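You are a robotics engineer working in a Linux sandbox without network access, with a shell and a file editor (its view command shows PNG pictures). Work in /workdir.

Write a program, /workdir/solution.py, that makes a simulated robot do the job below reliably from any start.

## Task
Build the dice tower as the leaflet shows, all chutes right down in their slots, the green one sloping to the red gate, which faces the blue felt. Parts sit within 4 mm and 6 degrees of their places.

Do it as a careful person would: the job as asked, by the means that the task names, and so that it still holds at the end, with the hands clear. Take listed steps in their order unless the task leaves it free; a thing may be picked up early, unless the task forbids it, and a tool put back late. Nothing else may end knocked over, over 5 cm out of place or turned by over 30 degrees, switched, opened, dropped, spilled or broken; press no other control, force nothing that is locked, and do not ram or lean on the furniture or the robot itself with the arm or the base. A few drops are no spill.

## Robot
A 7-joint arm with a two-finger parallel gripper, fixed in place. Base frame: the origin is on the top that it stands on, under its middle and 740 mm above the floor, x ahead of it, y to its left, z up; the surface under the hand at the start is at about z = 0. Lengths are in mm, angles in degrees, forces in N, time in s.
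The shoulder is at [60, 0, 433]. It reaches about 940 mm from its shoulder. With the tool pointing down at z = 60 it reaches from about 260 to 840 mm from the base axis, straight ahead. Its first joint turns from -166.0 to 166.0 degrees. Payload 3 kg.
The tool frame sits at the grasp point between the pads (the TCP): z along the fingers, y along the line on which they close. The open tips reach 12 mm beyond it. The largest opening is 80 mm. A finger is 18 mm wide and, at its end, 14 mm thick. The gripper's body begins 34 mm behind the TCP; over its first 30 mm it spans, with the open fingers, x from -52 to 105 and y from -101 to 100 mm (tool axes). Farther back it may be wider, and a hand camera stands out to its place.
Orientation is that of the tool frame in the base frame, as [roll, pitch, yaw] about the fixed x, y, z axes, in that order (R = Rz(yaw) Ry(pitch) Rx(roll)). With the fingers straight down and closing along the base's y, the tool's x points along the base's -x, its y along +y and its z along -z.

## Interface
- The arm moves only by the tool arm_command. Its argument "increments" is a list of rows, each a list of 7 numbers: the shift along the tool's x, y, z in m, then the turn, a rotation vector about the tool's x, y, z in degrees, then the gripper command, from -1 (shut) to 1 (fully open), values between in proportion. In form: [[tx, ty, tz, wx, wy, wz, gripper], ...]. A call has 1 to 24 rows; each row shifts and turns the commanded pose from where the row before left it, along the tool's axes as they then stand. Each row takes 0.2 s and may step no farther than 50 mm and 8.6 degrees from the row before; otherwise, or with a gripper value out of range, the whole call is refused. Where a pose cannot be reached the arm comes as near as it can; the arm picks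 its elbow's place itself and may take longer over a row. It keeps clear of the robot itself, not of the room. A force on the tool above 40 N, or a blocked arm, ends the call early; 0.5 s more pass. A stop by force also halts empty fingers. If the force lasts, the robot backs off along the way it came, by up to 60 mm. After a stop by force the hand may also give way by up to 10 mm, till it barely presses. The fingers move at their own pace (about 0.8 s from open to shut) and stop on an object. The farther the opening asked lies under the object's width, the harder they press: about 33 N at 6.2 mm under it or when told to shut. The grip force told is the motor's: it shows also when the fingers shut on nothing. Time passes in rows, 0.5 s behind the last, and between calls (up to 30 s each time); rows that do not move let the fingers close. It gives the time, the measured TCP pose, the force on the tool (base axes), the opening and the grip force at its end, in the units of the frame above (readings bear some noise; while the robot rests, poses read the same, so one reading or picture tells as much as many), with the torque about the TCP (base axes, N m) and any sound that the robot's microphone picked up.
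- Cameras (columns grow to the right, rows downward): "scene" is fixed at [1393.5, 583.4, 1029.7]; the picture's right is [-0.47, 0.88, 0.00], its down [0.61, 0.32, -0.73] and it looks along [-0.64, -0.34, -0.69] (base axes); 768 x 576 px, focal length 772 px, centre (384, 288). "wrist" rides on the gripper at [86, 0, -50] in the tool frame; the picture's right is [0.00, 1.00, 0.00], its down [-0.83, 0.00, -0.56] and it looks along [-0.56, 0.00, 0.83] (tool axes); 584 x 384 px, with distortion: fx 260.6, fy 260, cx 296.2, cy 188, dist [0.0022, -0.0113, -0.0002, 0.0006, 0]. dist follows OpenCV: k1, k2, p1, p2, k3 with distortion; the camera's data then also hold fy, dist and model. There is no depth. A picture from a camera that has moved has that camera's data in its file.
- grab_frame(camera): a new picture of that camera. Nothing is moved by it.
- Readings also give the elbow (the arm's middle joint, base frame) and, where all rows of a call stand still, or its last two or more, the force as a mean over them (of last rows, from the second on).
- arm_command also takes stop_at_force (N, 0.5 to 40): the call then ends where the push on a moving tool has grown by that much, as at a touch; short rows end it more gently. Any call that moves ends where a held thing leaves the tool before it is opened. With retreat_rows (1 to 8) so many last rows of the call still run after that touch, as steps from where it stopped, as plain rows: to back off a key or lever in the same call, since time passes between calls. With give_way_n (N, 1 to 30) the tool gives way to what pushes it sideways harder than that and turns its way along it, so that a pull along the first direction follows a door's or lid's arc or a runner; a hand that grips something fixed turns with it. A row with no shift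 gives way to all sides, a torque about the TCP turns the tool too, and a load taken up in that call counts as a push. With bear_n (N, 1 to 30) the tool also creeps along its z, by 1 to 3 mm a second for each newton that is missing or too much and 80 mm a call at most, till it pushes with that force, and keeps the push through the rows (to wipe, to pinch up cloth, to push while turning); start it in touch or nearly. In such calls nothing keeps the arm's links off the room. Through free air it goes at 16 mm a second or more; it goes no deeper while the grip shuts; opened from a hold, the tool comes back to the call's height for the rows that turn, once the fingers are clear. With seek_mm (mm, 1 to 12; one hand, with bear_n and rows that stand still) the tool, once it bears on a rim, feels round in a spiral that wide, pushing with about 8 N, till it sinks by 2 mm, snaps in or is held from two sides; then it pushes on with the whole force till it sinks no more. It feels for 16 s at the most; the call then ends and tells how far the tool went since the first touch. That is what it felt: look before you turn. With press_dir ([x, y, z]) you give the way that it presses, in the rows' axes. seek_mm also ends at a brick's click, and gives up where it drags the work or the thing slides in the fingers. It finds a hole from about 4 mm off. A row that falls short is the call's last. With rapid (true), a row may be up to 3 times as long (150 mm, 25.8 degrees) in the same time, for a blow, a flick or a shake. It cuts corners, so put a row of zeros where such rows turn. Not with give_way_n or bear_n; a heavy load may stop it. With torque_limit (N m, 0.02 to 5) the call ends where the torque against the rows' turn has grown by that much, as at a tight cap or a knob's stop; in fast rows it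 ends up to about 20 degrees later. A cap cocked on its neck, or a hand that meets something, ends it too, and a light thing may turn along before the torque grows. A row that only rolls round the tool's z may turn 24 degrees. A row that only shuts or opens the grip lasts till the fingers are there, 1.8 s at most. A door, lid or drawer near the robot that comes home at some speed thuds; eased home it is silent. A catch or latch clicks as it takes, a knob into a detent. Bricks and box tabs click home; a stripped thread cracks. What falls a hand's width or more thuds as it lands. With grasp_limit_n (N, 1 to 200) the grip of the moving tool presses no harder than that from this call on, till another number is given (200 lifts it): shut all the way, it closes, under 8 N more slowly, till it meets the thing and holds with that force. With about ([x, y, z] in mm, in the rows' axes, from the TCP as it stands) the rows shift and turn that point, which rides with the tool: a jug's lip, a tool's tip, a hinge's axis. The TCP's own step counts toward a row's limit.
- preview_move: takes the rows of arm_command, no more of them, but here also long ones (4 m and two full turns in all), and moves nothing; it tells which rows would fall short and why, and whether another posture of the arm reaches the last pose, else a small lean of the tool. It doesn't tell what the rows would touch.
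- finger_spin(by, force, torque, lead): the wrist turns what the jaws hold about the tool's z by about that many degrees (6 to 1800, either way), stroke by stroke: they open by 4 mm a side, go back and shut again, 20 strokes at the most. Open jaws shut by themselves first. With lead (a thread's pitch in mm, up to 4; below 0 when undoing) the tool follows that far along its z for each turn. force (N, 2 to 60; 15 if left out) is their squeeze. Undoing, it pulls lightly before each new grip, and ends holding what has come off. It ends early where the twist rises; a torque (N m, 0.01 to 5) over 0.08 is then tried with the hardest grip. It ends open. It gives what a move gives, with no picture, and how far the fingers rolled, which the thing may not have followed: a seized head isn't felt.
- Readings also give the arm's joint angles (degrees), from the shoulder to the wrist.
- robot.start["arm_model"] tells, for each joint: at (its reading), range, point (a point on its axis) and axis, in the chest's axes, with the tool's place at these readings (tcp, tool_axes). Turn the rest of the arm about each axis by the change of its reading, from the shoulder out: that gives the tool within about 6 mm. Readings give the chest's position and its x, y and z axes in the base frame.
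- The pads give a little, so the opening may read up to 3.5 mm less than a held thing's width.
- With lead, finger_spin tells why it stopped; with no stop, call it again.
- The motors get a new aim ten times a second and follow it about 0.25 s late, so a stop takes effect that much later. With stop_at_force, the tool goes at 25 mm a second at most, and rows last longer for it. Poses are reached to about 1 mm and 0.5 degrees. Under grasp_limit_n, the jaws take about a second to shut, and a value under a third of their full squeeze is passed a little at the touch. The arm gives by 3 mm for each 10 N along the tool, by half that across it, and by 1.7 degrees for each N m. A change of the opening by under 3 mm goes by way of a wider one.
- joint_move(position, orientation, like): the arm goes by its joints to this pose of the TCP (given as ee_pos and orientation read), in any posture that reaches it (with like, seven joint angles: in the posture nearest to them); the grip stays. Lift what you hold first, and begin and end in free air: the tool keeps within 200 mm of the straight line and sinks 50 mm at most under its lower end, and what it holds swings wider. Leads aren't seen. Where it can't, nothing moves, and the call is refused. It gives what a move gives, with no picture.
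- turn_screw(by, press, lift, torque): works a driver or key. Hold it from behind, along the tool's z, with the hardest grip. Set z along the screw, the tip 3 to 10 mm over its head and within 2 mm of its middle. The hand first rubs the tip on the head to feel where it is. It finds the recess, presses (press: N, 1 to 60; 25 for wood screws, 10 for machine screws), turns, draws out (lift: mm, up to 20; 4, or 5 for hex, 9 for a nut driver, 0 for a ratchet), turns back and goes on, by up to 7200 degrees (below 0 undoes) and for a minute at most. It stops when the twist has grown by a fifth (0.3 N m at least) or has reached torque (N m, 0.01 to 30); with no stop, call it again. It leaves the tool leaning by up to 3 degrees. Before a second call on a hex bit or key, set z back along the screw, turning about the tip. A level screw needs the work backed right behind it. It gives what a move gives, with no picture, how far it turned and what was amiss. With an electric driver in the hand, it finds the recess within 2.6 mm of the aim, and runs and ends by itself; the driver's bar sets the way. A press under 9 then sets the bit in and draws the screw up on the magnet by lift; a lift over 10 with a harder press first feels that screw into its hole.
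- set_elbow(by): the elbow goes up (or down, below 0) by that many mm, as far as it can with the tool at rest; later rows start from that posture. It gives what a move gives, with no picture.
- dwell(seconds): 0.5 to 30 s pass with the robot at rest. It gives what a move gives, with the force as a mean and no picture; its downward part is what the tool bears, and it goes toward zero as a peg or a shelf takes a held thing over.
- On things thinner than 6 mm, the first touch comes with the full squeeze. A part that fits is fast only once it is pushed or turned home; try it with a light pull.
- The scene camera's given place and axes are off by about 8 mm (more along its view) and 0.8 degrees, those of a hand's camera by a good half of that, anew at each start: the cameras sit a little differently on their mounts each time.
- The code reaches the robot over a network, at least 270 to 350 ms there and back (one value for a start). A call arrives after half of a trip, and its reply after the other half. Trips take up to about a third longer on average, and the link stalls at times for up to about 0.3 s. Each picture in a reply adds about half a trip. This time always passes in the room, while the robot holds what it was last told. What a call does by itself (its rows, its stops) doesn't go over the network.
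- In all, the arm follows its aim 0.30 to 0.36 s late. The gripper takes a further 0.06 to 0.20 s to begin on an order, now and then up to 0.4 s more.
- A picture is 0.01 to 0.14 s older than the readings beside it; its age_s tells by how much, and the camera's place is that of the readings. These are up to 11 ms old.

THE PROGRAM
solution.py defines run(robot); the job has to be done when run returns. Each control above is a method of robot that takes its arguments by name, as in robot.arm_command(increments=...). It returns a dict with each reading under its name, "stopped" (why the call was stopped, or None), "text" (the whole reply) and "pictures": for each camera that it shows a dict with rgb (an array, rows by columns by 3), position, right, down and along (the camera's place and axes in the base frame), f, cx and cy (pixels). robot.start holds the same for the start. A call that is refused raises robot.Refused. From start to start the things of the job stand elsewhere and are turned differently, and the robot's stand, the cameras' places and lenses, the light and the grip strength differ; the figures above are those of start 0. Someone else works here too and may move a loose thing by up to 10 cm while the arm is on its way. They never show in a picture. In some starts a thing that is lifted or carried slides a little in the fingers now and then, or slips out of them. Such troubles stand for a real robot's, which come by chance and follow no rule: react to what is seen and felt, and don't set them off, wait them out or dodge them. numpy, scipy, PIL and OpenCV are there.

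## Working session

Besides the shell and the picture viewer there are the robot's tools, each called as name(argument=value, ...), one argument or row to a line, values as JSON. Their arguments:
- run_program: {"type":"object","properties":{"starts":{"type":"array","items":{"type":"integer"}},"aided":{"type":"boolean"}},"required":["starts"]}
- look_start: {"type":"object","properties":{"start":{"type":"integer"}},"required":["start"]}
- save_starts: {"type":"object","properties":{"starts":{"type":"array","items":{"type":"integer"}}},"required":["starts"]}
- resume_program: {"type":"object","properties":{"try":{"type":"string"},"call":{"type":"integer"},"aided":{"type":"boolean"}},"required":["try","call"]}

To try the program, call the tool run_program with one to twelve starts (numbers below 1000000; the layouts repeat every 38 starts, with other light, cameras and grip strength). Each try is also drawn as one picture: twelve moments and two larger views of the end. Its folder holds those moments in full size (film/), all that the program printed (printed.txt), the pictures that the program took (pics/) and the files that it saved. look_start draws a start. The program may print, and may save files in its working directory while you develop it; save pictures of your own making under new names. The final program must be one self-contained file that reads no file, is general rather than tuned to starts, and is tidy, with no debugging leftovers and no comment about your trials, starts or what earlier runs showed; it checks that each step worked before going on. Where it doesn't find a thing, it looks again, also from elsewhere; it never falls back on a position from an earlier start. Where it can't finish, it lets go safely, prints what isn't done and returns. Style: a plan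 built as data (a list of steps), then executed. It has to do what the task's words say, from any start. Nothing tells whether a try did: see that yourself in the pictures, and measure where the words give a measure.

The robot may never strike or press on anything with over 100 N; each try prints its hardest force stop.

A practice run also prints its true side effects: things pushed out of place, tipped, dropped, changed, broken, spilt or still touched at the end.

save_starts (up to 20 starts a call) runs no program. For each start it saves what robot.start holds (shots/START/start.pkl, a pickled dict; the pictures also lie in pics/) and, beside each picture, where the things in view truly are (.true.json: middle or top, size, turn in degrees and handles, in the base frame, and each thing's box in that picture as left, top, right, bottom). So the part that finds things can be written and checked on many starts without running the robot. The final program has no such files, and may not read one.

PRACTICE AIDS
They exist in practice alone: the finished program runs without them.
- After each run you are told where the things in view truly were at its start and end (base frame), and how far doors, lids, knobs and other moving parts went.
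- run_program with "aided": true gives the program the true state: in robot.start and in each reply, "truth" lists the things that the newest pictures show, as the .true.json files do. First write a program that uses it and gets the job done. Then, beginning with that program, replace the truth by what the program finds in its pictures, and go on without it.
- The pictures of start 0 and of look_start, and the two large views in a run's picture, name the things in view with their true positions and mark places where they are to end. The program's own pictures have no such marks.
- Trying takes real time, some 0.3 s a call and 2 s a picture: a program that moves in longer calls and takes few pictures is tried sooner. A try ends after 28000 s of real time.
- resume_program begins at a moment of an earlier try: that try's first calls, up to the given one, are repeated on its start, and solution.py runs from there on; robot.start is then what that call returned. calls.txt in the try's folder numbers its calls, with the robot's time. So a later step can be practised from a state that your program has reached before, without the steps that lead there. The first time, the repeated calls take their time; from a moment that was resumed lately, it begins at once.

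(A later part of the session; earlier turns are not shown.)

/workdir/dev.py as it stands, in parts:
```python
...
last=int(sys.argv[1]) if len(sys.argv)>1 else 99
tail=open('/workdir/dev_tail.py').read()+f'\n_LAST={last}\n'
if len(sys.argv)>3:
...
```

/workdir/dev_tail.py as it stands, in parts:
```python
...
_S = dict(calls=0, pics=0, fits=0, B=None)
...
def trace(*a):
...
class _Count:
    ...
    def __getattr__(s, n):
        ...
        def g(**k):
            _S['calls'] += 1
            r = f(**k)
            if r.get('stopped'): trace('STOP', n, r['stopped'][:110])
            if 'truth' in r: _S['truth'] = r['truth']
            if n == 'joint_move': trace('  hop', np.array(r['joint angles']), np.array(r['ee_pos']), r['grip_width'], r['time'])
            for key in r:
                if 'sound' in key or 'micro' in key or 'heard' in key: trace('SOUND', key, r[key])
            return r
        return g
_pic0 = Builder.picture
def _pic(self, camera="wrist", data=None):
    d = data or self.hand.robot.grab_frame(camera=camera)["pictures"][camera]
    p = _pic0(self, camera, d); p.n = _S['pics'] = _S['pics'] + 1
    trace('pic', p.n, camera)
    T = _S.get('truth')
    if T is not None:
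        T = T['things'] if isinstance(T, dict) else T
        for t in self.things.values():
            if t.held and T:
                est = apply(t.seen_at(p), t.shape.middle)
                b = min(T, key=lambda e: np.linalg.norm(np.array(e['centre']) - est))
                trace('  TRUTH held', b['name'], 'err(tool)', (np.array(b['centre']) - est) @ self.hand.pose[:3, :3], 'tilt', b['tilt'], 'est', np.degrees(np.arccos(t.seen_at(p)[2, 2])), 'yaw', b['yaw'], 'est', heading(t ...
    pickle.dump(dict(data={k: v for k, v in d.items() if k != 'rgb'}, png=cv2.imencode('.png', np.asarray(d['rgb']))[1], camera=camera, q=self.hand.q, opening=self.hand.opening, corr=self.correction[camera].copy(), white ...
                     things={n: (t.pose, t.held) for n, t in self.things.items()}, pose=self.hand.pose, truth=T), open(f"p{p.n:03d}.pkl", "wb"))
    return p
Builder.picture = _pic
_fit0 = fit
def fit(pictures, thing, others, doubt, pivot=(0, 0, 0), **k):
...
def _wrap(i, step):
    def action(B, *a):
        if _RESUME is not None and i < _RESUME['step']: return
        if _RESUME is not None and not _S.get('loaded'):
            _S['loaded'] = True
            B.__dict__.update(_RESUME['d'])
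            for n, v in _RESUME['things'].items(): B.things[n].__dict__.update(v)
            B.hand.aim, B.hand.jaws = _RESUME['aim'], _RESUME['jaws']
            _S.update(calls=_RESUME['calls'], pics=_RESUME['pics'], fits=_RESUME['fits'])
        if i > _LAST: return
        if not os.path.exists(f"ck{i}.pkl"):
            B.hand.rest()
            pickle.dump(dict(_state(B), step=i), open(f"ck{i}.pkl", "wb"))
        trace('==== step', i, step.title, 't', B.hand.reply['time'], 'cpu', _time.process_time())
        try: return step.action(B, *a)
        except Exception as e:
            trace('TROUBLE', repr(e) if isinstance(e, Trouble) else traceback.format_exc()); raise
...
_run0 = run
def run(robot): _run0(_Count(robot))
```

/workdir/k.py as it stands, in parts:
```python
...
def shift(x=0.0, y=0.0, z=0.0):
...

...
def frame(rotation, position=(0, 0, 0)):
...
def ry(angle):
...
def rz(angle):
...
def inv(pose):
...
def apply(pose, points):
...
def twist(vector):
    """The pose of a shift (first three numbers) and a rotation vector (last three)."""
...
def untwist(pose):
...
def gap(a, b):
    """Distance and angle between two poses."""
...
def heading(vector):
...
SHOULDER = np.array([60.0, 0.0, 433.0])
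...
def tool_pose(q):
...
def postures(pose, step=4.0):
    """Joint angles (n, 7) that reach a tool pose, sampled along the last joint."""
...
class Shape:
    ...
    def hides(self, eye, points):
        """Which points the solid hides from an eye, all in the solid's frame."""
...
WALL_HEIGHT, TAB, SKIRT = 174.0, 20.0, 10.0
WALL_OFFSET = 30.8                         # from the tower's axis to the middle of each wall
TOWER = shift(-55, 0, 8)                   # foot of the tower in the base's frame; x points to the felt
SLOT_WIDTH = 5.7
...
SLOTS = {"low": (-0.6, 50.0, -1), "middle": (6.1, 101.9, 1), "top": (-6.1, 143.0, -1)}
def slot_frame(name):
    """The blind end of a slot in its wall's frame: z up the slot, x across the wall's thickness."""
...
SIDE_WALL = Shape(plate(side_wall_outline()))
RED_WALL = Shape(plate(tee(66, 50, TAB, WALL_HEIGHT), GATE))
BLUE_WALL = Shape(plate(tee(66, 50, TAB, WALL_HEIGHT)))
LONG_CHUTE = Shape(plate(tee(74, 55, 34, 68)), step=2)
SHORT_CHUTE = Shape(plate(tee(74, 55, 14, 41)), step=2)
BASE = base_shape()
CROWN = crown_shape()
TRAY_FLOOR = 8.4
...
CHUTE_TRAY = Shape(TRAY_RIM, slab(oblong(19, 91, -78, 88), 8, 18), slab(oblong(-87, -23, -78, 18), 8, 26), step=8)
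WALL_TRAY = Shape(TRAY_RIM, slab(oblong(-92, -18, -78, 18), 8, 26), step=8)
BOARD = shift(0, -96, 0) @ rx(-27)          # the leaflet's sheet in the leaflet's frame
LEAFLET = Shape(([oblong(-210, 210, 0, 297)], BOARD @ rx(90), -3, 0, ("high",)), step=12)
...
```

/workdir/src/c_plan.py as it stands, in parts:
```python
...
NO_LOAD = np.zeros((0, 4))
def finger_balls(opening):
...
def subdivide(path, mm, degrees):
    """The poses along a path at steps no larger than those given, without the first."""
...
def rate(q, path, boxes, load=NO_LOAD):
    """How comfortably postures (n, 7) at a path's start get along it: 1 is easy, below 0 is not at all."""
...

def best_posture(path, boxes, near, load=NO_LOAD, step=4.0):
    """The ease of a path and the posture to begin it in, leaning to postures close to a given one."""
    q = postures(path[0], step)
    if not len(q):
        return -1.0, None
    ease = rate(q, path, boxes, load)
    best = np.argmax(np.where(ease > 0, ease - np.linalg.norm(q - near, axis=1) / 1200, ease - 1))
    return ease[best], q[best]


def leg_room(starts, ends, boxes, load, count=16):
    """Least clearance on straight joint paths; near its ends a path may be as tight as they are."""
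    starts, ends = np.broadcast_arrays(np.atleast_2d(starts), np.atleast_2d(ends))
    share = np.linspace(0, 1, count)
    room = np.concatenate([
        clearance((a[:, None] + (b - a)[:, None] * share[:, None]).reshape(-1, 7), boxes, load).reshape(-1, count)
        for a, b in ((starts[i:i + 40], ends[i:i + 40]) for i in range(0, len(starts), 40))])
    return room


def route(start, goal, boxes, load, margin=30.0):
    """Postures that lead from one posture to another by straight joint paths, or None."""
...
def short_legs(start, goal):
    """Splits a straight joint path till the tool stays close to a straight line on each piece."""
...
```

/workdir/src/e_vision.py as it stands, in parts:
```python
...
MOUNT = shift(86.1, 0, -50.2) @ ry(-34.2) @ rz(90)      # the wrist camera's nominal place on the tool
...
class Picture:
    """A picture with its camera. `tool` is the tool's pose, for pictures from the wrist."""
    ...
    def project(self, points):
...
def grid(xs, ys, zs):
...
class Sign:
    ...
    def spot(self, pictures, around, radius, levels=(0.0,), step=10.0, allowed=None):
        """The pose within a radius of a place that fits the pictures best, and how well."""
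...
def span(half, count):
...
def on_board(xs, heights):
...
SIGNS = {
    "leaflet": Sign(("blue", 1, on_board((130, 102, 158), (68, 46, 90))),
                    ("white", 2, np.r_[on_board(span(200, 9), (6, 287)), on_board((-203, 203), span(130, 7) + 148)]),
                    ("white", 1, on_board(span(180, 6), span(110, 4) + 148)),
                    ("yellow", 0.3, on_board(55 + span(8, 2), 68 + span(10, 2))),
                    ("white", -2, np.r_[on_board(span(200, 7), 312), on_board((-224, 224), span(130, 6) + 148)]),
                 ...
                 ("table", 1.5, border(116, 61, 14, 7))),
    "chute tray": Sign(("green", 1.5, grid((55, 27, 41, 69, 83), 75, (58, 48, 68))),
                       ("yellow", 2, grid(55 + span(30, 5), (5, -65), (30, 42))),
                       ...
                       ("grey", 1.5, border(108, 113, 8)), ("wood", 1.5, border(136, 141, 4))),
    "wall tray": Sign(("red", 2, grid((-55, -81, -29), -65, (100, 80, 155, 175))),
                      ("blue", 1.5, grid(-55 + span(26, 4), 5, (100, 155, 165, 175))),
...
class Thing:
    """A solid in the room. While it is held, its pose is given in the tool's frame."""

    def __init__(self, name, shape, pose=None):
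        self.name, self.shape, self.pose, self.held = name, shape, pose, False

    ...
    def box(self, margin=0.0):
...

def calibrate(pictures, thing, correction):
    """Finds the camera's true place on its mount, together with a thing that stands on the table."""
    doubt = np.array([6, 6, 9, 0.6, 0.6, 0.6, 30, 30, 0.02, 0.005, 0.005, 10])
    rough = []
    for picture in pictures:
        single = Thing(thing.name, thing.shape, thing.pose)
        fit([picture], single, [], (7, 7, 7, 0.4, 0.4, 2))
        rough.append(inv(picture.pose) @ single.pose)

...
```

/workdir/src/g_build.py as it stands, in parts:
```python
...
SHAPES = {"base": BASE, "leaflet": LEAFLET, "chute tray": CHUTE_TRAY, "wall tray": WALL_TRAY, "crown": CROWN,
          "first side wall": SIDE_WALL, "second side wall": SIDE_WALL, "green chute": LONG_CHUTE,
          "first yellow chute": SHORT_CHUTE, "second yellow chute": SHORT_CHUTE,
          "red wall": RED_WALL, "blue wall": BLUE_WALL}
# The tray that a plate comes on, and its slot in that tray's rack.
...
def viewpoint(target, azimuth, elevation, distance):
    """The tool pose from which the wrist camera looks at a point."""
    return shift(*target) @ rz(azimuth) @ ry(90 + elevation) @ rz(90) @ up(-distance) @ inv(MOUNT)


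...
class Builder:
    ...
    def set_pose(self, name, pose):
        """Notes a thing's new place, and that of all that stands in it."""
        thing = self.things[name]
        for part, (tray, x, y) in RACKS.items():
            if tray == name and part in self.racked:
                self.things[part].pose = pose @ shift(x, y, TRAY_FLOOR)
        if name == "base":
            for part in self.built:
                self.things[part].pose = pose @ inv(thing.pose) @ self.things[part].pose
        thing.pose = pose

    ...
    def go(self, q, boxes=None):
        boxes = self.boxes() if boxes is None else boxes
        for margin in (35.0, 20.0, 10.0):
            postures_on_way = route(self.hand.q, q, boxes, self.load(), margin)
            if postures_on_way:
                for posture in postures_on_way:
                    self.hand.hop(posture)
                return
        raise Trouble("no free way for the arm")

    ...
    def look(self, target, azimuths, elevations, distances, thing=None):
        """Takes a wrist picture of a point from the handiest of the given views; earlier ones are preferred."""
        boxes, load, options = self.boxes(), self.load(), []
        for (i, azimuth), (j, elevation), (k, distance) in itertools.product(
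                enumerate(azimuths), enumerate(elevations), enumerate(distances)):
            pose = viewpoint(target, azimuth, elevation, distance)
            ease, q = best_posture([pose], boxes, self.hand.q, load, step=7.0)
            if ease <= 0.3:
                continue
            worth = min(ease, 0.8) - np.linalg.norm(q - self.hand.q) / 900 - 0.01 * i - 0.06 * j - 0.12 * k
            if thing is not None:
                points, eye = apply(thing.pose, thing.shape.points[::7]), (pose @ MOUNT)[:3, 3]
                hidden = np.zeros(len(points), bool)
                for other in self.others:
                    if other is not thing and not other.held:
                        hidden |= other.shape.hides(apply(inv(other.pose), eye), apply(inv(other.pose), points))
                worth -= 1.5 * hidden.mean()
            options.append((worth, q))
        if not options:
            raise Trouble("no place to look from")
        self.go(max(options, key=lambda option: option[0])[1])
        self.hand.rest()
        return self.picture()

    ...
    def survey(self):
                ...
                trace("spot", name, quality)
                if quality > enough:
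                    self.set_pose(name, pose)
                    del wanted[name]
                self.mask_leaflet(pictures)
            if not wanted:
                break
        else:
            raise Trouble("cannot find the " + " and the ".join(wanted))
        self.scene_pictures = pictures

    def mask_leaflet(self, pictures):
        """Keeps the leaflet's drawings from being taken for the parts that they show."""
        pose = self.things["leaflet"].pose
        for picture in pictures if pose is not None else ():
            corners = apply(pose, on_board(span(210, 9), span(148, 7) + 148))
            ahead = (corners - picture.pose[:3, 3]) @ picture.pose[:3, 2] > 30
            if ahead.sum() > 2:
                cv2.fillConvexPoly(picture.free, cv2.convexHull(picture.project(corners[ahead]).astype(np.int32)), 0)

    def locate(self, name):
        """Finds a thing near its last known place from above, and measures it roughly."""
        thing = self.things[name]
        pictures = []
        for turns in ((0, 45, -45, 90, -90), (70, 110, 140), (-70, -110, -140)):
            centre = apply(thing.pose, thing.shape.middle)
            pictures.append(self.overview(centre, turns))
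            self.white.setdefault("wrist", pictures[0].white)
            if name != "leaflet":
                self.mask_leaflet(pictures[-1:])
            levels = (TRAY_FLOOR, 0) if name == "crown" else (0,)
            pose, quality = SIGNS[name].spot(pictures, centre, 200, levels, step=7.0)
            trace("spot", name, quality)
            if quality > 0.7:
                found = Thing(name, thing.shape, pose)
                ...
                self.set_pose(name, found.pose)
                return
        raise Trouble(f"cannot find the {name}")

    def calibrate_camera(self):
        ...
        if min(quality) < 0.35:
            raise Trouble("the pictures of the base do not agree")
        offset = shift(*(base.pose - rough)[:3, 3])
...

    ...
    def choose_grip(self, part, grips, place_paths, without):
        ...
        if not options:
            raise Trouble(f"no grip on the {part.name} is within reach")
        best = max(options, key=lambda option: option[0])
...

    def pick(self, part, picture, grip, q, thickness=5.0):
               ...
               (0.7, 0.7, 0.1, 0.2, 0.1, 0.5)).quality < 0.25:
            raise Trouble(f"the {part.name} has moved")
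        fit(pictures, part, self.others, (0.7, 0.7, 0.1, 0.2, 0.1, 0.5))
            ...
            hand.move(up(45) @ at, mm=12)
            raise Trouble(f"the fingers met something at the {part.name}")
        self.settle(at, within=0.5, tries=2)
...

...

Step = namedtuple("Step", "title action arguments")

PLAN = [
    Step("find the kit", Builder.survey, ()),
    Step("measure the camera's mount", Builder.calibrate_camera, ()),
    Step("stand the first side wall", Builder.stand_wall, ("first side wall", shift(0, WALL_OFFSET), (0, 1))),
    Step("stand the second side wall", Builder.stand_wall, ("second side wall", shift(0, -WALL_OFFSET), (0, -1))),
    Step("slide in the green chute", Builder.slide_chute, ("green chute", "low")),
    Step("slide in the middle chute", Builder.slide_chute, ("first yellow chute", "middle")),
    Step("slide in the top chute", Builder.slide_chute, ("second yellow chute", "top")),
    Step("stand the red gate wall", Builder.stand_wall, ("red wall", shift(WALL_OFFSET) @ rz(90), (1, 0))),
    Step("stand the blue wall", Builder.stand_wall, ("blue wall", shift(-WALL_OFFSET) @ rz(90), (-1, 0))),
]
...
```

```bash
cd /workdir && cp -r src src_v1 && cat > src/f_hand.py <<'E'
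# --------------------------------------------------------------------------- robot controls


class Trouble(Exception):
    """A step did not work out."""


class Hand:
    """The robot's controls in terms of tool poses; keeps the commanded pose and the last readings."""

    def __init__(self, robot):
        self.robot = robot
        self.jaws = 1.0
        self.note(robot.start)
        self.aim = self.pose

    def note(self, reply):
        self.pose = frame(Rotation.from_euler("xyz", reply["orientation"], degrees=True).as_matrix(), reply["ee_pos"])
        self.q = np.array(reply["joint angles"], float)
        self.opening = reply["grip_width"]
        self.stopped = reply.get("stopped")
        if self.stopped:
            self.aim = self.pose
        return self.stopped

    def follow(self, poses, **options):
        for first in range(0, len(poses), 24):
            batch = poses[first:first + 24]
            steps = [untwist(inv(a) @ b) for a, b in zip([self.aim] + batch, batch)]
            rows = [[*(step[:3] / 1000).tolist(), *step[3:].tolist(), self.jaws] for step in steps]
            self.aim = batch[-1]
            if self.note(self.robot.arm_command(increments=rows, **options)):
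                break
        return self.stopped

    def move(self, *path, mm=20.0, degrees=6.0):
        """Follows straight lines through poses in free air, and comes to rest."""
        if self.follow(subdivide([self.aim, *path], mm, degrees) + [path[-1]]):
            raise Trouble(f"the arm was stopped ({self.stopped})")
        if gap(self.pose, self.aim)[0] > 6:
            self.aim = self.pose
            raise Trouble("the arm fell short")

    def feel(self, *path, force, mm=1.2):
        """Follows straight lines slowly till the tool touches something; tells whether it did."""
        stopped = self.follow(subdivide([self.aim, *path], mm, 1.5) + [path[-1]], stop_at_force=force)
        if stopped and "force" not in stopped:
            raise Trouble(f"the arm was stopped ({stopped})")
        return bool(stopped)

    def settle(self, within=0.5):
        """Takes out what the joints' friction leaves of the tool's error."""
        goal = self.aim
        for _ in range(2):
            error = (goal - self.pose)[:3, 3]
            if np.linalg.norm(error) > within:
                self.move(shift(*0.8 * error) @ self.aim)

    def rest(self, seconds=0.5):
        self.note(self.robot.dwell(seconds=seconds))

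    def set_jaws(self, opening):
        self.jaws = float(np.clip(opening / 40 - 1, -1, 1))
        self.follow([self.aim] * 4)

    def hop(self, q):
        """Goes straight by the joints to a posture."""
        for leg in short_legs(self.q, q):
            pose = tool_pose(leg)
            angles = Rotation.from_matrix(pose[:3, :3]).as_euler("xyz", degrees=True)
            try:
                reply = self.robot.joint_move(position=pose[:3, 3].tolist(), orientation=angles.tolist(),
                                              like=leg.tolist())
            except self.robot.Refused as refusal:
                raise Trouble(f"the arm found no way ({refusal})")
            self.aim = pose
            if self.note(reply):
                raise Trouble(f"the arm was stopped ({self.stopped})")


E
python3 - <<'E'
s=open('/workdir/src/c_plan.py').read()
a=s.index("def best_posture("); b=s.index("def leg_room(")
s=s[:a]+'''def usable_postures(path, boxes, load=NO_LOAD, step=4.0):
    """The postures in which a path can be begun, and the ease of each."""
    q = postures(path[0], step)
    ease = rate(q, path, boxes, load)
    return q[ease > 0], ease[ease > 0]


def worth(ease):
    """Ease counts for much where it is scarce, and for little where there is enough."""
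    return np.minimum(ease, 0.55) + 0.2 * ease


def best_posture(paths, boxes, near, load=NO_LOAD, step=4.0):
    """Of some paths, the handiest one from a given posture: its worth, its index and the posture to begin it in."""
    options = [(-np.inf, None, None)]
    for index, path in enumerate(paths):
        q, ease = usable_postures(path, boxes, load, step)
        options += zip(worth(ease) - np.linalg.norm(q - near, axis=1) / 900, itertools.repeat(index), q)
    return max(options, key=lambda option: option[0])


'''+s[b:]
open('/workdir/src/c_plan.py','w').write(s)
E
cat > src/g_room.py <<'E'
# ------------------------------------------------------------------- knowing the work place

SHAPES = {"base": BASE, "leaflet": LEAFLET, "chute tray": CHUTE_TRAY, "wall tray": WALL_TRAY, "crown": CROWN,
          "first side wall": SIDE_WALL, "second side wall": SIDE_WALL, "green chute": LONG_CHUTE,
          "first yellow chute": SHORT_CHUTE, "second yellow chute": SHORT_CHUTE,
          "red wall": RED_WALL, "blue wall": BLUE_WALL}
# The tray that a plate comes on, and its slot in that tray's rack.
RACKS = {"first side wall": ("chute tray", -55, -65), "second side wall": ("chute tray", -55, 5),
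         "green chute": ("chute tray", 55, 75), "first yellow chute": ("chute tray", 55, 5),
         "second yellow chute": ("chute tray", 55, -65),
         "red wall": ("wall tray", -55, -65), "blue wall": ("wall tray", -55, 5)}
TRAYS = ("chute tray", "wall tray")
DOWN = ry(180)


def up(mm):
    return shift(0, 0, mm)


def viewpoint(target, azimuth, elevation, distance):
    """The tool pose from which the wrist camera looks at a point."""
    return shift(*target) @ rz(azimuth) @ ry(90 + elevation) @ rz(90) @ up(-distance) @ inv(MOUNT)


def outward(point, *turns):
    """Compass directions, counted from the one that leads from the shoulder to a point."""
    return [heading(point - SHOULDER) + turn for turn in turns]


def covering_balls(shape, pose):
    radius = max(10.0, shape.half.min())
    axes = [middle + span(max(half - radius / 2, 0), int(np.ceil(half / radius)))
            if half > radius else middle for middle, half in zip(shape.middle, shape.half)]
    centres = apply(pose, grid(*axes))
    return np.c_[centres, np.full(len(centres), radius)]


class Room:
    """Keeps track of where the things are, looks at them, and moves the arm between them."""

    def __init__(self, robot):
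        self.hand = Hand(robot)
        self.things = {name: Thing(name, shape) for name, shape in SHAPES.items()}
        self.correction = {"wrist": np.eye(4), "scene": np.eye(4)}
        self.white = {}
        self.margin = 25.0
        self.racked = set(RACKS)
        self.built = []

    # ---- what is where

    @property
    def tower(self):
        return self.things["base"].pose @ TOWER

    def known(self, without=()):
        return [thing for thing in self.things.values() if thing.pose is not None and thing.name not in without]

    def boxes(self, without=()):
        out = []
        for thing in self.known(without):
            if thing.shape is LEAFLET:
                out.append((thing.pose @ BOARD @ shift(0, 60, 148), np.array([210, 60, 150]) + self.margin + 3))
            elif thing.name in TRAYS:
                out.append((thing.pose @ up(6), np.array([125, 130, 6]) + self.margin))
                out.append((thing.pose @ shift(-55, -30, 13), np.array([37, 48, 13]) + self.margin))
            elif not thing.held:
                out.append(thing.box(self.margin))
        return out

    def load(self):
        held = [covering_balls(thing.shape, thing.pose) for thing in self.known() if thing.held]
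        return np.concatenate([finger_balls(self.hand.opening)] + held)

    def set_pose(self, name, pose):
        """Notes a thing's new place, and that of all that stands in it."""
        thing = self.things[name]
        for part, (tray, x, y) in RACKS.items():
            if tray == name and part in self.racked:
                self.things[part].pose = pose @ shift(x, y, TRAY_FLOOR)
        if name == "base":
            for part in self.built:
                self.things[part].pose = pose @ inv(thing.pose) @ self.things[part].pose
        thing.pose = pose

    def ground(self, point):
        """The height of the table, or of the floor of a tray, under a point."""
        on_tray = any((np.abs(apply(inv(self.things[tray].pose), point)[:2]) < (120, 125)).all() for tray in TRAYS)
        return TRAY_FLOOR if on_tray else 0.0

    # ---- moving and looking

    def go(self, q, boxes=None):
        boxes = self.boxes() if boxes is None else boxes
        for margin in (35.0, 20.0, 10.0):
            way = route(self.hand.q, q, boxes, self.load(), margin)
            if way:
                for posture in way:
                    self.hand.hop(posture)
                self.hand.rest()
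                return
        raise Trouble("no free way for the arm")

    def picture(self, camera="wrist", data=None):
        data = data or self.hand.robot.grab_frame(camera=camera)["pictures"][camera]
        return Picture(data, self.correction[camera], self.hand.q, self.hand.opening, camera == "wrist",
                       self.white.get(camera))

    def look(self, target, azimuths, elevations, distances, thing=None):
        """Takes a wrist picture of a point from the handiest of the given views; earlier ones are preferred."""
        boxes, load, best, posture = self.boxes(), self.load(), -np.inf, None
        views = [(0.01 * i + 0.06 * j + 0.12 * k, viewpoint(target, azimuth, elevation, distance))
                 for (i, azimuth), (j, elevation), (k, distance)
                 in itertools.product(enumerate(azimuths), enumerate(elevations), enumerate(distances))]
        for cost, pose in sorted(views, key=lambda view: view[0]):
            if worth(1.0) - cost < best:
                break
            value, _, q = best_posture([[pose]], boxes, self.hand.q, load, step=7.0)
            if thing is not None and value - cost > best:
                cost += 1.5 * self.hidden_share(thing, (pose @ MOUNT)[:3, 3])
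            if value - cost > best:
                best, posture = value - cost, q
        if posture is None:
            raise Trouble("no place to look from")
        self.go(posture)
        return self.picture()

    def hidden_share(self, thing, eye):
        points = apply(thing.pose, thing.shape.points[::7])
        hidden = np.zeros(len(points), bool)
        for other in self.known([thing.name]):
            if not other.held:
                hidden |= other.shape.hides(apply(inv(other.pose), eye), apply(inv(other.pose), points))
        return hidden.mean()

    def measure(self, name, pictures, doubt, enough, pivot=(0, 0, 0)):
        """Refines a thing's place by its edges, if they are found well enough; tells whether they were."""
        thing = self.things[name]
        found = Thing(name, thing.shape, thing.pose, thing.held)
        result = fit(pictures, found, self.known([name]), doubt, pivot)
        if result.quality >= enough:
            self.set_pose(name, found.pose)
        return result.quality >= enough

    # ---- finding the kit

    def mask_leaflet(self, pictures):
        """Keeps the leaflet's drawings from being taken for the parts that they show."""
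        pose = self.things["leaflet"].pose
        for picture in pictures if pose is not None else ():
            corners = apply(pose, on_board(span(210, 9), span(148, 7) + 148))
            ahead = (corners - picture.pose[:3, 3]) @ picture.pose[:3, 2] > 30
            if ahead.sum() > 2:
                cv2.fillConvexPoly(picture.free, cv2.convexHull(picture.project(corners[ahead]).astype(np.int32)), 0)

    def survey(self):
        """Finds the large things in the scene camera's pictures, with the arm out of their way."""
        hand, start = self.hand, self.hand.robot.start["pictures"]["scene"]
        pictures = [self.picture("scene", start)]
        self.white["scene"] = pictures[0].white
        eye, along = pictures[0].pose[:3, 3], pictures[0].pose[:3, 2]
        middle = eye - along * eye[2] / along[2]
        hand.move(up(max(0, 440 - hand.aim[2, 3])) @ hand.aim)
        anything = [(up(140), np.array([3000.0, 3000, 140]))]
        area = middle + grid(span(480, 17), span(480, 17), (0, 160))
        parked = []
        for azimuth in outward(middle, 0, 35, -35, 70, -70):
            q = best_posture([[shift(*SHOULDER[:2]) @ rz(azimuth) @ shift(300, 0, 640) @ DOWN]], anything, hand.q)[2]
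            if q is not None:
                view = Picture(start, np.eye(4), q, 80, False, self.white["scene"])
                parked.append((view.free[view.index(view.project(area))].mean(), q))
        wanted = {"leaflet": 0.7, "base": 0.75, "chute tray": 0.75, "wall tray": 0.75}
        for _, q in sorted(parked, key=lambda option: -option[0]):
            self.go(q, anything)
            pictures.append(self.picture("scene"))
            for name, enough in list(wanted.items()):
                pose, quality = SIGNS[name].spot(pictures, middle, 700)
                trace("spot", name, quality)
                if quality > enough:
                    self.set_pose(name, pose)
                    del wanted[name]
                self.mask_leaflet(pictures)
            if not wanted:
                return
        raise Trouble("cannot find the " + " and the ".join(wanted))

    def overview(self, point, turns=(0, 45, -45, 90, -90)):
        picture = self.look(point, outward(point, *turns), (75, 62, 50), (400, 470, 340))
        self.white.setdefault("wrist", picture.white)
        return picture

    def locate(self, name):
        """Finds a thing near its last known place from above, and measures it roughly."""
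        thing = self.things[name]
        centre = apply(thing.pose, thing.shape.middle)
        pictures = []
        for turns in ((0, 45, -45, 90, -90), (70, 110, 140), (-70, -110, -140)):
            pictures.append(self.overview(centre, turns))
            if name != "leaflet":
                self.mask_leaflet(pictures[-1:])
            pose, quality = SIGNS[name].spot(pictures, centre, 200, step=7.0)
            trace("spot", name, quality)
            if quality > 0.7:
                found = Thing(name, thing.shape, pose)
                fit(pictures, found, [], (5, 5, 0, 0, 0, 2.5))
                self.set_pose(name, found.pose)
                return pictures
        raise Trouble(f"cannot find the {name}")

    def spot_crown(self, pictures, around, radius):
        self.mask_leaflet(pictures)
        pose, quality = SIGNS["crown"].spot(pictures, around, radius, (TRAY_FLOOR, 0), step=7.0)
        trace("spot crown", quality)
        if quality < 0.8:
            return False
        pose, _ = SIGNS["crown"].spot(pictures, pose[:3, 3], 50, (self.ground(pose[:3, 3]),), step=4.0)
        self.things["crown"].pose = pose
        return self.measure("crown", pictures, (3, 3, 0, 0, 0, 3), 0.3)

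    def calibrate_camera(self):
        """Measures the wrist camera's mount on the base, then finds all things again with that camera."""
        base = self.things["base"]
        rough = base.pose
        overviews = self.locate("base")
        target = apply(base.pose, (-25, 0, 28))
        pictures = [self.look(target, outward(target, *turns), elevations, (165, 200, 240))
                    for turns, elevations in (((0, 20, -20), (85, 75)), ((80, 100, 60), (60, 70)),
                                              ((-80, -100, -60), (60, 70)), ((0, 25, -25), (42, 50)))]
        quality = calibrate(pictures, base, self.correction["wrist"])
        trace("calibrate", quality, untwist(self.correction["wrist"]))
        if min(quality) < 0.35:
            raise Trouble("the pictures of the base do not agree")
        offset = shift(*(base.pose - rough)[:3, 3])
        for name in ("leaflet", *TRAYS):
            self.set_pose(name, offset @ self.things[name].pose)
        self.margin = 12.0
        for name in ("leaflet", "wall tray", "chute tray"):
            overviews += self.locate(name)
        self.spot_crown(overviews, self.things["wall tray"].pose[:3, 3], 420)
        self.margin = 2.0


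E
rm src/g_build.py; cat > src/h_build.py <<'E'
# ---------------------------------------------------------------------------------- building

# How a part goes into the tower. It always goes in along its own -z.
#   seats:    its place in the tower's frame; more than one where it may be turned round
#   grips:    tool poses in the part's frame, each with a cost
#   approach: offsets from the seat, in the tower's frame, that lead up to it
#   let_go:   how far short of the seat the fingers have to let go of it
#   play:     sideways offsets to try in turn where it catches
#   force:    the push that counts as catching
#   guides:   parts of the tower that it has to pass through or over
Fitting = namedtuple("Fitting", "part seats grips approach let_go play force guides")

SIDE_WALLS = ("first side wall", "second side wall")
END_WALLS = ("red wall", "blue wall")


def search_pattern(pitch, doubt, count):
    """Offsets on a grid, the likeliest first."""
    offsets = grid(np.arange(-6, 7) * pitch, np.arange(-6, 7) * pitch, 0)
    return offsets[np.argsort(np.linalg.norm(offsets[:, :2] / doubt, axis=1), kind="stable")[1:count + 1]]


def wall_fitting(part, seats, aside=0.0, let_go=0.0):
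    bite = 6 if let_go else 14
    grips = [(up(WALL_HEIGHT - bite - abs(tilt) / 10) @ rz(turn) @ ry(tilt) @ DOWN, abs(tilt) / 100)
             for tilt in (0, 10, -10, 20, -20, 30, -30, 40, -40) for turn in (0, 180)]
    approach = [np.array([aside, 0, TAB + 25]), Z * (TAB + 14), Z * (TAB + 5)]
    return Fitting(part, seats, grips, approach, let_go, search_pattern(1.2, (1.6, 1), 26), 7, ())


def chute_fitting(part, slot, nose):
    height = SHAPES[part].middle[2] * 2
    depth = (28 - SLOTS[slot][2] * SLOTS[slot][0]) * np.sqrt(2) + SLOT_WIDTH / 2
    seats = [up(0.6) @ slot_frame(slot) @ rz(turn) @ up(-nose) for turn in (0, 180)]
    grips = [(up(height - 10) @ rz(turn) @ DOWN, 0) for turn in (0, 180)]
    approach = [seats[0][:3, 2] * (nose + depth + out) for out in (50, 16, 6)]
    return Fitting(part, seats, grips, approach, 0.0, search_pattern(1.0, (3.2, 1), 22), 4, SIDE_WALLS)


def crown_fitting():
    seats = [up(WALL_HEIGHT - SKIRT) @ rz(turn) for turn in (0, 90, 180, 270)]
    grips = [(up(25.5) @ rz(side) @ shift(0, 33.2) @ rz(turn) @ ry(tilt) @ DOWN, abs(tilt) / 150)
             for tilt in (0, 15, -15, 30, -30) for side in (0, 90, 180, 270) for turn in (0, 180)]
    approach = [Z * (SKIRT + height) for height in (35, 16, 6)]
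    return Fitting("crown", seats, grips, approach, 0.0, search_pattern(2.0, (1, 1), 20), 5, SIDE_WALLS + END_WALLS)


class Builder(Room):
    """Puts the parts into the tower."""

    def __init__(self, robot):
        super().__init__(robot)
        self.way_out = []

    def leave(self):
        """Backs out of a narrow place the way that the hand came."""
        way, self.way_out = self.way_out, []
        if way:
            self.hand.move(*way, mm=8)

    def paths(self, fitting, grip, tower=None):
        """For each seat, the tool's path from free air to where it lets go."""
        tower = self.tower if tower is None else tower
        return [[tower @ shift(*offset) @ seat @ grip for offset in fitting.approach]
                + [tower @ seat @ up(fitting.let_go) @ grip] for seat in fitting.seats]

    # ---- picking

    def view_plate(self, part):
        """Measures a plate in its rack, and which way round it stands; returns the picture if it is there."""
        height = part.shape.middle[2] * 2
        yaw = heading(part.pose[:3, 0])
        picture = self.look(apply(part.pose, (0, 0, height * 0.62)),
                            [yaw + turn for turn in (55, 125, -55, -125, 80, -100, 100, -80)],
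                            (42, 52), (190, 230) if height > 100 else (140, 180), part)
        trials = [Thing(part.name, part.shape, part.pose @ rz(turn)) for turn in (0, 180)[:1 + (part.shape is SIDE_WALL)]]
        quality = [fit([picture], trial, self.known([part.name]), (3, 3, 0.1, 0.2, 0.1, 1.2)).quality for trial in trials]
        if max(quality) > 0.45:
            part.pose = trials[np.argmax(quality)].pose
            return picture
        return None

    def view_crown(self, crown):
        centre = apply(crown.pose, crown.shape.middle)
        picture = self.look(centre, outward(centre, 0, 40, -40, 80, -80, 120, -120, 180), (70, 58), (160, 200), crown)
        return picture if self.measure("crown", [picture], (2.5, 2.5, 0.3, 0, 0, 2), 0.45) else None

    def find(self, part):
        """Returns a close picture of a part where it waits; looks further round if it has been moved."""
        if part.name in RACKS:
            picture = self.view_plate(part)
            if picture is None:
                self.locate(RACKS[part.name][0])
                picture = self.view_plate(part)
        else:
            picture = self.view_crown(part) if part.pose is not None else None
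            for name in ("crown", "wall tray", "base", "chute tray"):
                pose = self.things[name].pose
                if picture is None and pose is not None and self.spot_crown([self.overview(pose[:3, 3])], pose[:3, 3], 300):
                    picture = self.view_crown(part)
        if picture is None:
            raise Trouble(f"cannot find the {part.name}")
        return picture

    def choose_grip(self, part, fitting):
        """The grip, and the posture above it, that suit both picking and placing and keep the carry short."""
        pick_boxes, place_boxes = self.boxes([part.name]), self.boxes([part.name, *self.built])
        best, choice = -np.inf, None
        for grip, cost in fitting.grips:
            if worth(1.0) - cost < best:
                continue
            at = part.pose @ grip
            picks, pick_ease = usable_postures([up(45) @ at, at], pick_boxes, finger_balls(34))
            for path in self.paths(fitting, grip) if len(picks) and worth(pick_ease.max()) - cost > best else ():
                places, place_ease = usable_postures(path, place_boxes, finger_balls(14), step=6.0)
                if not len(places):
                    continue
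                value = (worth(np.minimum(pick_ease[:, None], place_ease)) - cost
                         - np.linalg.norm(picks[:, None] - places, axis=2) / 900
                         - np.linalg.norm(picks - self.hand.q, axis=1)[:, None] / 4000).max(1)
                if value.max() > best:
                    best, choice = value.max(), (grip, picks[value.argmax()])
        if choice is None:
            raise Trouble(f"no grip on the {part.name} is within reach")
        trace("grip", part.name, untwist(choice[0] @ DOWN), best, choice[1])
        return choice

    def pick(self, part, fitting):
        hand = self.hand
        pictures = [self.find(part)]
        grip, q = self.choose_grip(part, fitting)
        self.go(q)
        hand.set_jaws(34)
        pictures.append(self.picture())
        doubt = (0.7, 0.7, 0.1, 0.2, 0.1, 0.5)
        if not (self.measure(part.name, pictures[1:], doubt, 0.4) and self.measure(part.name, pictures, doubt, 0.4)):
            raise Trouble(f"the {part.name} has moved")
        at = part.pose @ grip
        self.way_out = [up(45) @ at]
        hand.move(up(26) @ at, mm=10)
        if hand.feel(at, force=8, mm=3):
            raise Trouble(f"the fingers met something at the {part.name}")
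        hand.settle()
        hand.set_jaws(0)
        thickness = 11 if part.shape is CROWN else 5
        trace("closed", hand.opening)
        if abs(hand.opening - thickness) > 2.5:
            hand.set_jaws(34)
            raise Trouble(f"the fingers missed the {part.name}")
        slip = untwist(inv(self.picture().tool) @ part.pose @ grip)
        trace("in hand", slip)
        part.pose, part.held = twist(slip * [1, 0, 1, 0, 1, 0]) @ inv(grip), True
        self.racked.discard(part.name)
        if hand.feel(up(22) @ hand.aim, force=15, mm=4):
            raise Trouble(f"the {part.name} is stuck")
        self.leave()
        self.check_hold(part, self.picture())

    def check_hold(self, part, picture):
        pivot = inv(part.pose)[:3, 3]
        if part.shape is CROWN:
            self.measure(part.name, [picture], (2, 0.4, 2, 0.5, 3, 0.5), 0.4, pivot)
        else:
            fit([picture], Thing(part.name, part.shape, part.pose, True), [], (3, 0.3, 4, 0.3, 3, 0.3), pivot)

    # ---- placing

    def aim_at(self, part, fitting, seat):
        """Looks at the tower from where the hand is; returns where the seat is, or None if the tower has moved."""
        picture = self.picture()
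        self.check_hold(part, picture)
        seen = self.measure("base", [picture], (1.5, 1.5, 0, 0, 0, 0.7), 0.45, TOWER[:3, 3])
        place = self.tower @ seat
        offsets = []
        for name in fitting.guides:
            wall = self.things[name]
            seen |= self.measure(name, [picture], (0.4, 0.4, 0.1, 0.8, 0.2, 0.5), 0.55, (0, 0, TAB))
            level = apply(wall.pose, Z * (seat @ shift(*part.shape.middle))[2, 3])
            offsets.append(level)
            trace("wall", name, untwist(inv(self.tower) @ wall.pose)[[0, 1, 5]], apply(inv(self.tower), level))
        if not seen:
            return None
        if offsets:
            middle = apply(inv(self.tower), np.mean(offsets[:2], 0))
            if len(offsets) > 2:
                middle[0] = apply(inv(self.tower), np.mean(offsets[2:], 0))[0]
            place = self.tower @ shift(*middle[:2]) @ seat
        return place

    def carry(self, part, fitting):
        """Brings the held part to the mouth of its seat; returns the seat and the hand's error there."""
        hand = self.hand
        for _ in range(3):
            _, index, q = best_posture(self.paths(fitting, inv(part.pose)), self.boxes(self.built), hand.q, finger_balls(14))
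            if q is None:
                raise Trouble(f"the place of the {part.name} is out of reach")
            self.go(q)
            seat = fitting.seats[index]
            place = self.aim_at(part, fitting, seat)
            if place is not None:
                way = [shift(*self.tower[:3, :3] @ offset) @ place @ inv(part.pose) for offset in fitting.approach]
                self.way_out = way[1::-1]
                if hand.feel(way[1], way[2], force=5, mm=4):
                    raise Trouble(f"the {part.name} met something on its way")
                hand.rest()
                error = apply(hand.pose, part.pose[:3, 3]) - apply(hand.aim, part.pose[:3, 3])
                place = self.aim_at(part, fitting, seat)
                if place is not None:
                    return place, error
                self.leave()
            self.locate("base")
        raise Trouble("the base does not stay in its place")

    def feel_in(self, part, fitting, place, error):
        """Slides the held part into its place; where it catches, backs off and tries again a little to the side."""
        hand = self.hand

        def tool(offset, height):
            return shift(*-error) @ place @ shift(*offset) @ up(height) @ inv(part.pose)

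        def height_now():
            return (inv(place) @ hand.pose @ part.pose)[2, 3]

        centre = offset = np.zeros(3)
        lowest, tries, way = np.inf, iter(()), [tool(offset, height_now() - 1.5)]
        while True:
            touched = hand.feel(*way, tool(offset, fitting.let_go or -5), force=fitting.force)
            height = height_now()
            trace("feel", touched, offset[:2], height, untwist(inv(place) @ hand.pose @ part.pose))
            if height < fitting.let_go + 5:
                return
            if height < lowest - 4:
                lowest, centre, tries = height, offset, iter(fitting.play)
            way = [tool(offset, height + 4)]
            step = next(tries, None)
            if step is None:
                raise Trouble(f"the {part.name} does not go in")
            offset = centre + step
            way.append(tool(offset, height + 4))

    def release(self, part, place):
        hand = self.hand
        hand.set_jaws(hand.opening + 10)
        part.pose, part.held = place, False

    def press_home(self, part, fitting):
        """Presses on a plate's top edge with the shut fingertips; the depth of the touch shows that it is home."""
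        hand = self.hand
        grip = inv(part.pose) @ hand.aim
        lean = abs(grip[2, 0])
        reach = 12 * np.sqrt(1 - lean ** 2) + 9 * lean
        grip[:3, 3] = -(12 * grip[:3, 2] - 9 * np.sign(grip[2, 0]) * (lean > 0.1) * grip[:3, 0]) * X
        grip[2, 3] = part.shape.middle[2] * 2 + reach
        rise = (inv(part.pose) @ hand.aim)[2, 3]
        hand.move(part.pose @ up(grip[2, 3] + 22 - rise) @ inv(part.pose) @ hand.aim, part.pose @ up(22) @ grip, mm=6)
        hand.set_jaws(0)
        touched = hand.feel(part.pose @ up(6) @ grip, force=fitting.force, mm=2.5) or hand.feel(
            part.pose @ up(-5) @ grip, force=fitting.force)
        height = (inv(part.pose) @ hand.pose)[2, 3] - grip[2, 3]
        trace("press", touched, height)
        if not touched or height > 3:
            raise Trouble(f"the {part.name} is not home")

    def install(self, fitting):
        part = self.things[fitting.part]
        if not part.held:
            self.pick(part, fitting)
        place, error = self.carry(part, fitting)
        self.feel_in(part, fitting, place, error)
        self.release(part, place)
        self.built.append(part.name)
        self.way_out = [place @ up(75) @ inv(place) @ self.hand.aim]
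        if part.shape is not CROWN:
            self.press_home(part, fitting)
        self.leave()
        self.measure(part.name, [self.picture()], (0.5, 0.5, 1, 1, 0.5, 0.5), 0.4)


# ------------------------------------------------------------------------------------ the plan

Step = namedtuple("Step", "title action arguments")

PLAN = [
    Step("find the kit", Builder.survey, ()),
    Step("measure the camera's mount", Builder.calibrate_camera, ()),
    Step("stand the first side wall", Builder.install, (wall_fitting("first side wall", [shift(0, WALL_OFFSET)]),)),
    Step("stand the second side wall", Builder.install, (wall_fitting("second side wall", [shift(0, -WALL_OFFSET)]),)),
    Step("slide in the green chute", Builder.install, (chute_fitting("green chute", "low", 34),)),
    Step("slide in the middle chute", Builder.install, (chute_fitting("first yellow chute", "middle", 14),)),
    Step("slide in the top chute", Builder.install, (chute_fitting("second yellow chute", "top", 14),)),
    Step("stand the red gate wall", Builder.install,
         (wall_fitting("red wall", [shift(WALL_OFFSET) @ rz(90), shift(WALL_OFFSET) @ rz(-90)], aside=25),)),
    Step("stand the blue wall", Builder.install,
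         (wall_fitting("blue wall", [shift(-WALL_OFFSET) @ rz(90), shift(-WALL_OFFSET) @ rz(-90)], aside=-25, let_go=11),)),
    Step("put on the crown", Builder.install, (crown_fitting(),)),
]


def run(robot):
    builder = Builder(robot)
    for step in PLAN:
        step.action(builder, *step.arguments)
E
python3 - <<'E'
s=open('/workdir/src/e_vision.py').read()
s=s.replace('''    def __init__(self, name, shape, pose=None):
        self.name, self.shape, self.pose, self.held = name, shape, pose, False''','''    def __init__(self, name, shape, pose=None, held=False):
        self.name, self.shape, self.pose, self.held = name, shape, pose, held''')
open('/workdir/src/e_vision.py','w').write(s)
s=open('/workdir/dev_tail.py').read()
s=s.replace("_pic0 = Builder.picture","_pic0 = Room.picture").replace("Builder.picture = _pic","Room.picture = _pic").replace("B.hand.reply['time']","_S.get('t')")
s=s.replace("            if 'truth' in r:","            _S['t'] = r.get('time'); _S['f'] = r.get('ft_force'); _S['tq'] = r.get('wrist_torque')\n            if 'truth' in r:")
s=s.replace("trace('STOP', n, r['stopped'][:110])","trace('STOP', n, r['stopped'][:60], r.get('ft_force'), r.get('wrist_torque'))")
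s=s.replace("def run(robot): _run0(_Count(robot))","""def run(robot):
    try: _run0(_Count(robot))
    except Trouble as e: print('TROUBLE', e)""")
open('/workdir/dev_tail.py','w').write(s)
E
python3 dev.py
```

```text
(no output)
```

```bash
cd /workdir && python3 - <<'E'
s=open('src/f_hand.py').read()
s=s.replace('''            batch = poses[first:first + 24]
            steps = [untwist(inv(a) @ b) for a, b in zip([self.aim] + batch, batch)]
''','''            batch = [self.aim] + poses[first:first + 24]
            steps = [untwist(inv(a) @ b) for a, b in zip(batch, batch[1:])]
''')
s=s.replace('''            if self.note(self.robot.arm_command(increments=rows, **options)):
                break
''','''            if self.note(self.robot.arm_command(increments=rows, **options)):
                if "row's line" in self.stopped:
                    self.aim = min(subdivide(batch, 0.2, 1)[::-1], key=lambda pose: gap(pose, self.pose)[0])
                break
''')
open('src/f_hand.py','w').write(s)
s=open('src/h_build.py').read()
s=s.replace('''    bite = 6 if let_go else 14
    grips = [(up(WALL_HEIGHT - bite - abs(tilt) / 10) @ rz(turn) @ ry(tilt) @ DOWN, abs(tilt) / 100)
             for tilt in (0, 10, -10, 20, -20, 30, -30, 40, -40) for turn in (0, 180)]
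''','''    turns = [(rz(turn) @ ry(tilt) @ DOWN, abs(tilt) / 100)
             for tilt in (0, 10, -10, 20, -20, 30, -30, 40, -40) for turn in (0, 180)]
    grips = [(up(WALL_HEIGHT - (18 if let_go else 26) - fingertip(turn)[2]) @ turn, cost) for turn, cost in turns]
''')
s=s.replace('''def wall_fitting(''','''def fingertip(turn):
    """The lowest point of the shut fingers, from the TCP, for a tool that is turned like this."""
    lean = turn[2, 0]
    return turn[:3, :3] @ (-9 * np.sign(lean) * (abs(lean) > 0.1), 0, 12)


def wall_fitting(''')
a=s.index("        grip = inv(part.pose) @ hand.aim\n"); b=s.index("        hand.set_jaws(0)\n        touched")
s=s[:a]+'''        held = inv(part.pose) @ hand.aim
        grip = frame(held[:3, :3], part.shape.middle * 2 - fingertip(held))
        hand.move(part.pose @ up(grip[2, 3] + 22 - held[2, 3]) @ held, part.pose @ up(22) @ grip, mm=6)
'''+s[b:]
open('src/h_build.py','w').write(s)
s=open('/workdir/dev_tail.py').read()
s=s.replace("r.get('ft_force'), r.get('wrist_torque'))","r.get('ft_force'), r.get('wrist_torque')); open('stops.txt', 'a').write(r['text'] + '\\n\\n')")
open('/workdir/dev_tail.py','w').write(s)
E
python3 dev.py
```

```text
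(no output)
```

run_program(
  starts=[0,1,3,5],
  aided=true,
)

```text
start 0: the program ran to its end; ended at 195 s after 86 calls; force stops 0; side effects: tower side1 is still touched; picture: runs/013_start0/film.png
truly, at the start (base frame, mm): tower base middle [548.0, 135.0, 14.0], turned -145.0 degrees; long chute middle [311.0, 9.0, 42.0], turned 43.0 degrees; short chute middle [359.0, -43.0, 29.0], turned 43.0 degrees; short chute middle [406.0, -94.0, 29.0], turned 43.0 degrees; slotted side wall middle [326.0, -169.0, 95.0], turned 43.0 degrees; slotted side wall middle [278.0, -117.0, 95.0], turned -137.0 degrees; blue end wall middle [725.0, 281.0, 95.0], turned 52.0 degrees; red gate wall middle [779.0, 238.0, 95.0], turned 52.0 degrees; tower crown middle [843.0, 325.0, 23.0], turned 73.0 degrees; dice tower leaflet middle [306.0, 338.0, 133.0], turned 55.0 degrees
truly, at the end (base frame, mm): tower base middle [548.0, 135.0, 14.0], turned -145.0 degrees; long chute middle [311.0, 9.0, 42.0], turned 43.0 degrees; short chute middle [359.0, -43.0, 29.0], turned 43.0 degrees; short chute middle [406.0, -94.0, 29.0], turned 43.0 degrees; slotted side wall middle [610.0, 142.0, 96.0], turned -145.0 degrees; slotted side wall middle [257.0, -645.0, 438.0], turned -146.0 degrees; blue end wall middle [725.0, 281.0, 95.0], turned 52.0 degrees; red gate wall middle [779.0, 238.0, 95.0], turned 52.0 degrees; tower crown middle [843.0, 325.0, 23.0], turned 73.0 degrees
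TROUBLE the arm was stopped (the arm was blocked (forearm on something outside); the commanded pose is now the measured one)

start 1: the program ran to its end; ended at 205 s after 101 calls; force stops 0; side effects: none; picture: runs/013_start1/film.png
truly, at the start (base frame, mm): tower base middle [442.0, 276.0, 14.0], turned 122.0 degrees; long chute middle [744.0, 234.0, 42.0], turned -161.0 degrees; short chute middle [721.0, 301.0, 29.0], turned -161.0 degrees; short chute middle [698.0, 367.0, 29.0], turned -161.0 degrees; slotted side wall middle [802.0, 403.0, 95.0], turned -161.0 degrees; slotted side wall middle [825.0, 337.0, 95.0], turned 19.0 degrees; blue end wall middle [210.0, 357.0, 95.0], turned -176.0 degrees; red gate wall middle [206.0, 427.0, 95.0], turned -176.0 degrees; tower crown middle [88.0, 369.0, 23.0], turned 121.0 degrees; dice tower leaflet middle [491.0, 15.0, 133.0], turned -178.0 degrees; tower wall tray middle [155.0, 358.0, 13.0], turned -176.0 degrees; tower chute tray middle [772.0, 323.0, 13.0], turned -161.0 degrees
truly, at the end (base frame, mm): tower base middle [442.0, 276.0, 14.0], turned 122.0 degrees; long chute middle [744.0, 234.0, 42.0], turned -161.0 degrees; short chute middle [721.0, 301.0, 29.0], turned -161.0 degrees; short chute middle [698.0, 367.0, 29.0], turned -161.0 degrees; slotted side wall middle [446.0, 213.0, 96.0], turned 122.0 degrees; slotted side wall middle [498.0, 246.0, 96.0], turned 122.0 degrees; blue end wall middle [210.0, 357.0, 95.0], turned -176.0 degrees; red gate wall middle [206.0, 427.0, 95.0], turned -176.0 degrees; tower crown middle [88.0, 369.0, 23.0], turned 121.0 degrees; tower chute tray middle [772.0, 323.0, 13.0], turned -161.0 degrees; dice tower leaflet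 middle [491.0, 15.0, 133.0], turned -178.0 degrees
TROUBLE no grip on the green chute is within reach

start 3: the program ran to its end; ended at 7 s after 3 calls; force stops 0; side effects: none; picture: runs/013_start3/film.png
truly, at the start (base frame, mm): tower base middle [381.0, -416.0, 14.0], turned 180.0 degrees; long chute middle [128.0, -307.0, 42.0], turned 0.0 degrees; short chute middle [129.0, -377.0, 29.0], turned 0.0 degrees; short chute middle [129.0, -447.0, 29.0], turned 0.0 degrees; slotted side wall middle [19.0, -448.0, 95.0], turned 0.0 degrees; slotted side wall middle [19.0, -378.0, 95.0], turned -180.0 degrees; blue end wall middle [632.0, -415.0, 95.0], turned 11.0 degrees; red gate wall middle [645.0, -484.0, 95.0], turned 11.0 degrees; tower crown middle [743.0, -380.0, 23.0], turned -79.0 degrees; dice tower leaflet middle [399.0, -57.0, 133.0], turned 19.0 degrees; tower chute tray middle [74.0, -382.0, 13.0], turned 0.0 degrees; tower wall tray middle [687.0, -410.0, 13.0], turned 11.0 degrees
truly, at the end (base frame, mm): tower base middle [381.0, -416.0, 14.0], turned 180.0 degrees; long chute middle [128.0, -307.0, 42.0], turned 0.0 degrees; short chute middle [129.0, -377.0, 29.0], turned 0.0 degrees; short chute middle [129.0, -447.0, 29.0], turned 0.0 degrees; slotted side wall middle [19.0, -448.0, 95.0], turned 0.0 degrees; slotted side wall middle [19.0, -378.0, 95.0], turned -180.0 degrees; blue end wall middle [632.0, -415.0, 95.0], turned 11.0 degrees; red gate wall middle [645.0, -484.0, 95.0], turned 11.0 degrees; tower crown middle [743.0, -380.0, 23.0], turned -79.0 degrees
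TROUBLE the arm was stopped (the arm was blocked (upper arm on something outside); the commanded pose is now the measured one)

start 5: the program ran to its end; ended at 200 s after 85 calls; force stops 0; side effects: tower side1 is still touched; picture: runs/013_start5/film.png
truly, at the start (base frame, mm): tower base middle [514.0, 76.0, 14.0], turned -67.0 degrees; long chute middle [256.0, -45.0, 42.0], turned 55.0 degrees; short chute middle [313.0, -85.0, 29.0], turned 55.0 degrees; short chute middle [371.0, -124.0, 29.0], turned 55.0 degrees; slotted side wall middle [308.0, -215.0, 95.0], turned 55.0 degrees; slotted side wall middle [250.0, -175.0, 95.0], turned -125.0 degrees; blue end wall middle [682.0, 332.0, 95.0], turned 22.0 degrees; red gate wall middle [708.0, 267.0, 95.0], turned 22.0 degrees; tower crown middle [662.0, 391.0, 23.0], turned -147.0 degrees; dice tower leaflet middle [306.0, 343.0, 133.0], turned 42.0 degrees; tower wall tray middle [735.0, 348.0, 13.0], turned 22.0 degrees
truly, at the end (base frame, mm): tower base middle [514.0, 76.0, 14.0], turned -67.0 degrees; long chute middle [256.0, -45.0, 42.0], turned 55.0 degrees; short chute middle [313.0, -85.0, 29.0], turned 55.0 degrees; short chute middle [371.0, -124.0, 29.0], turned 55.0 degrees; slotted side wall middle [520.0, 138.0, 96.0], turned -67.0 degrees; slotted side wall middle [251.0, -175.0, 139.0], turned -125.0 degrees; blue end wall middle [682.0, 332.0, 95.0], turned 22.0 degrees; red gate wall middle [708.0, 267.0, 95.0], turned 22.0 degrees; tower crown middle [662.0, 391.0, 23.0], turned -147.0 degrees; tower chute tray middle [286.0, -133.0, 13.0], turned 55.0 degrees
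TROUBLE the arm found no way (it found no way there; nothing moved)
```

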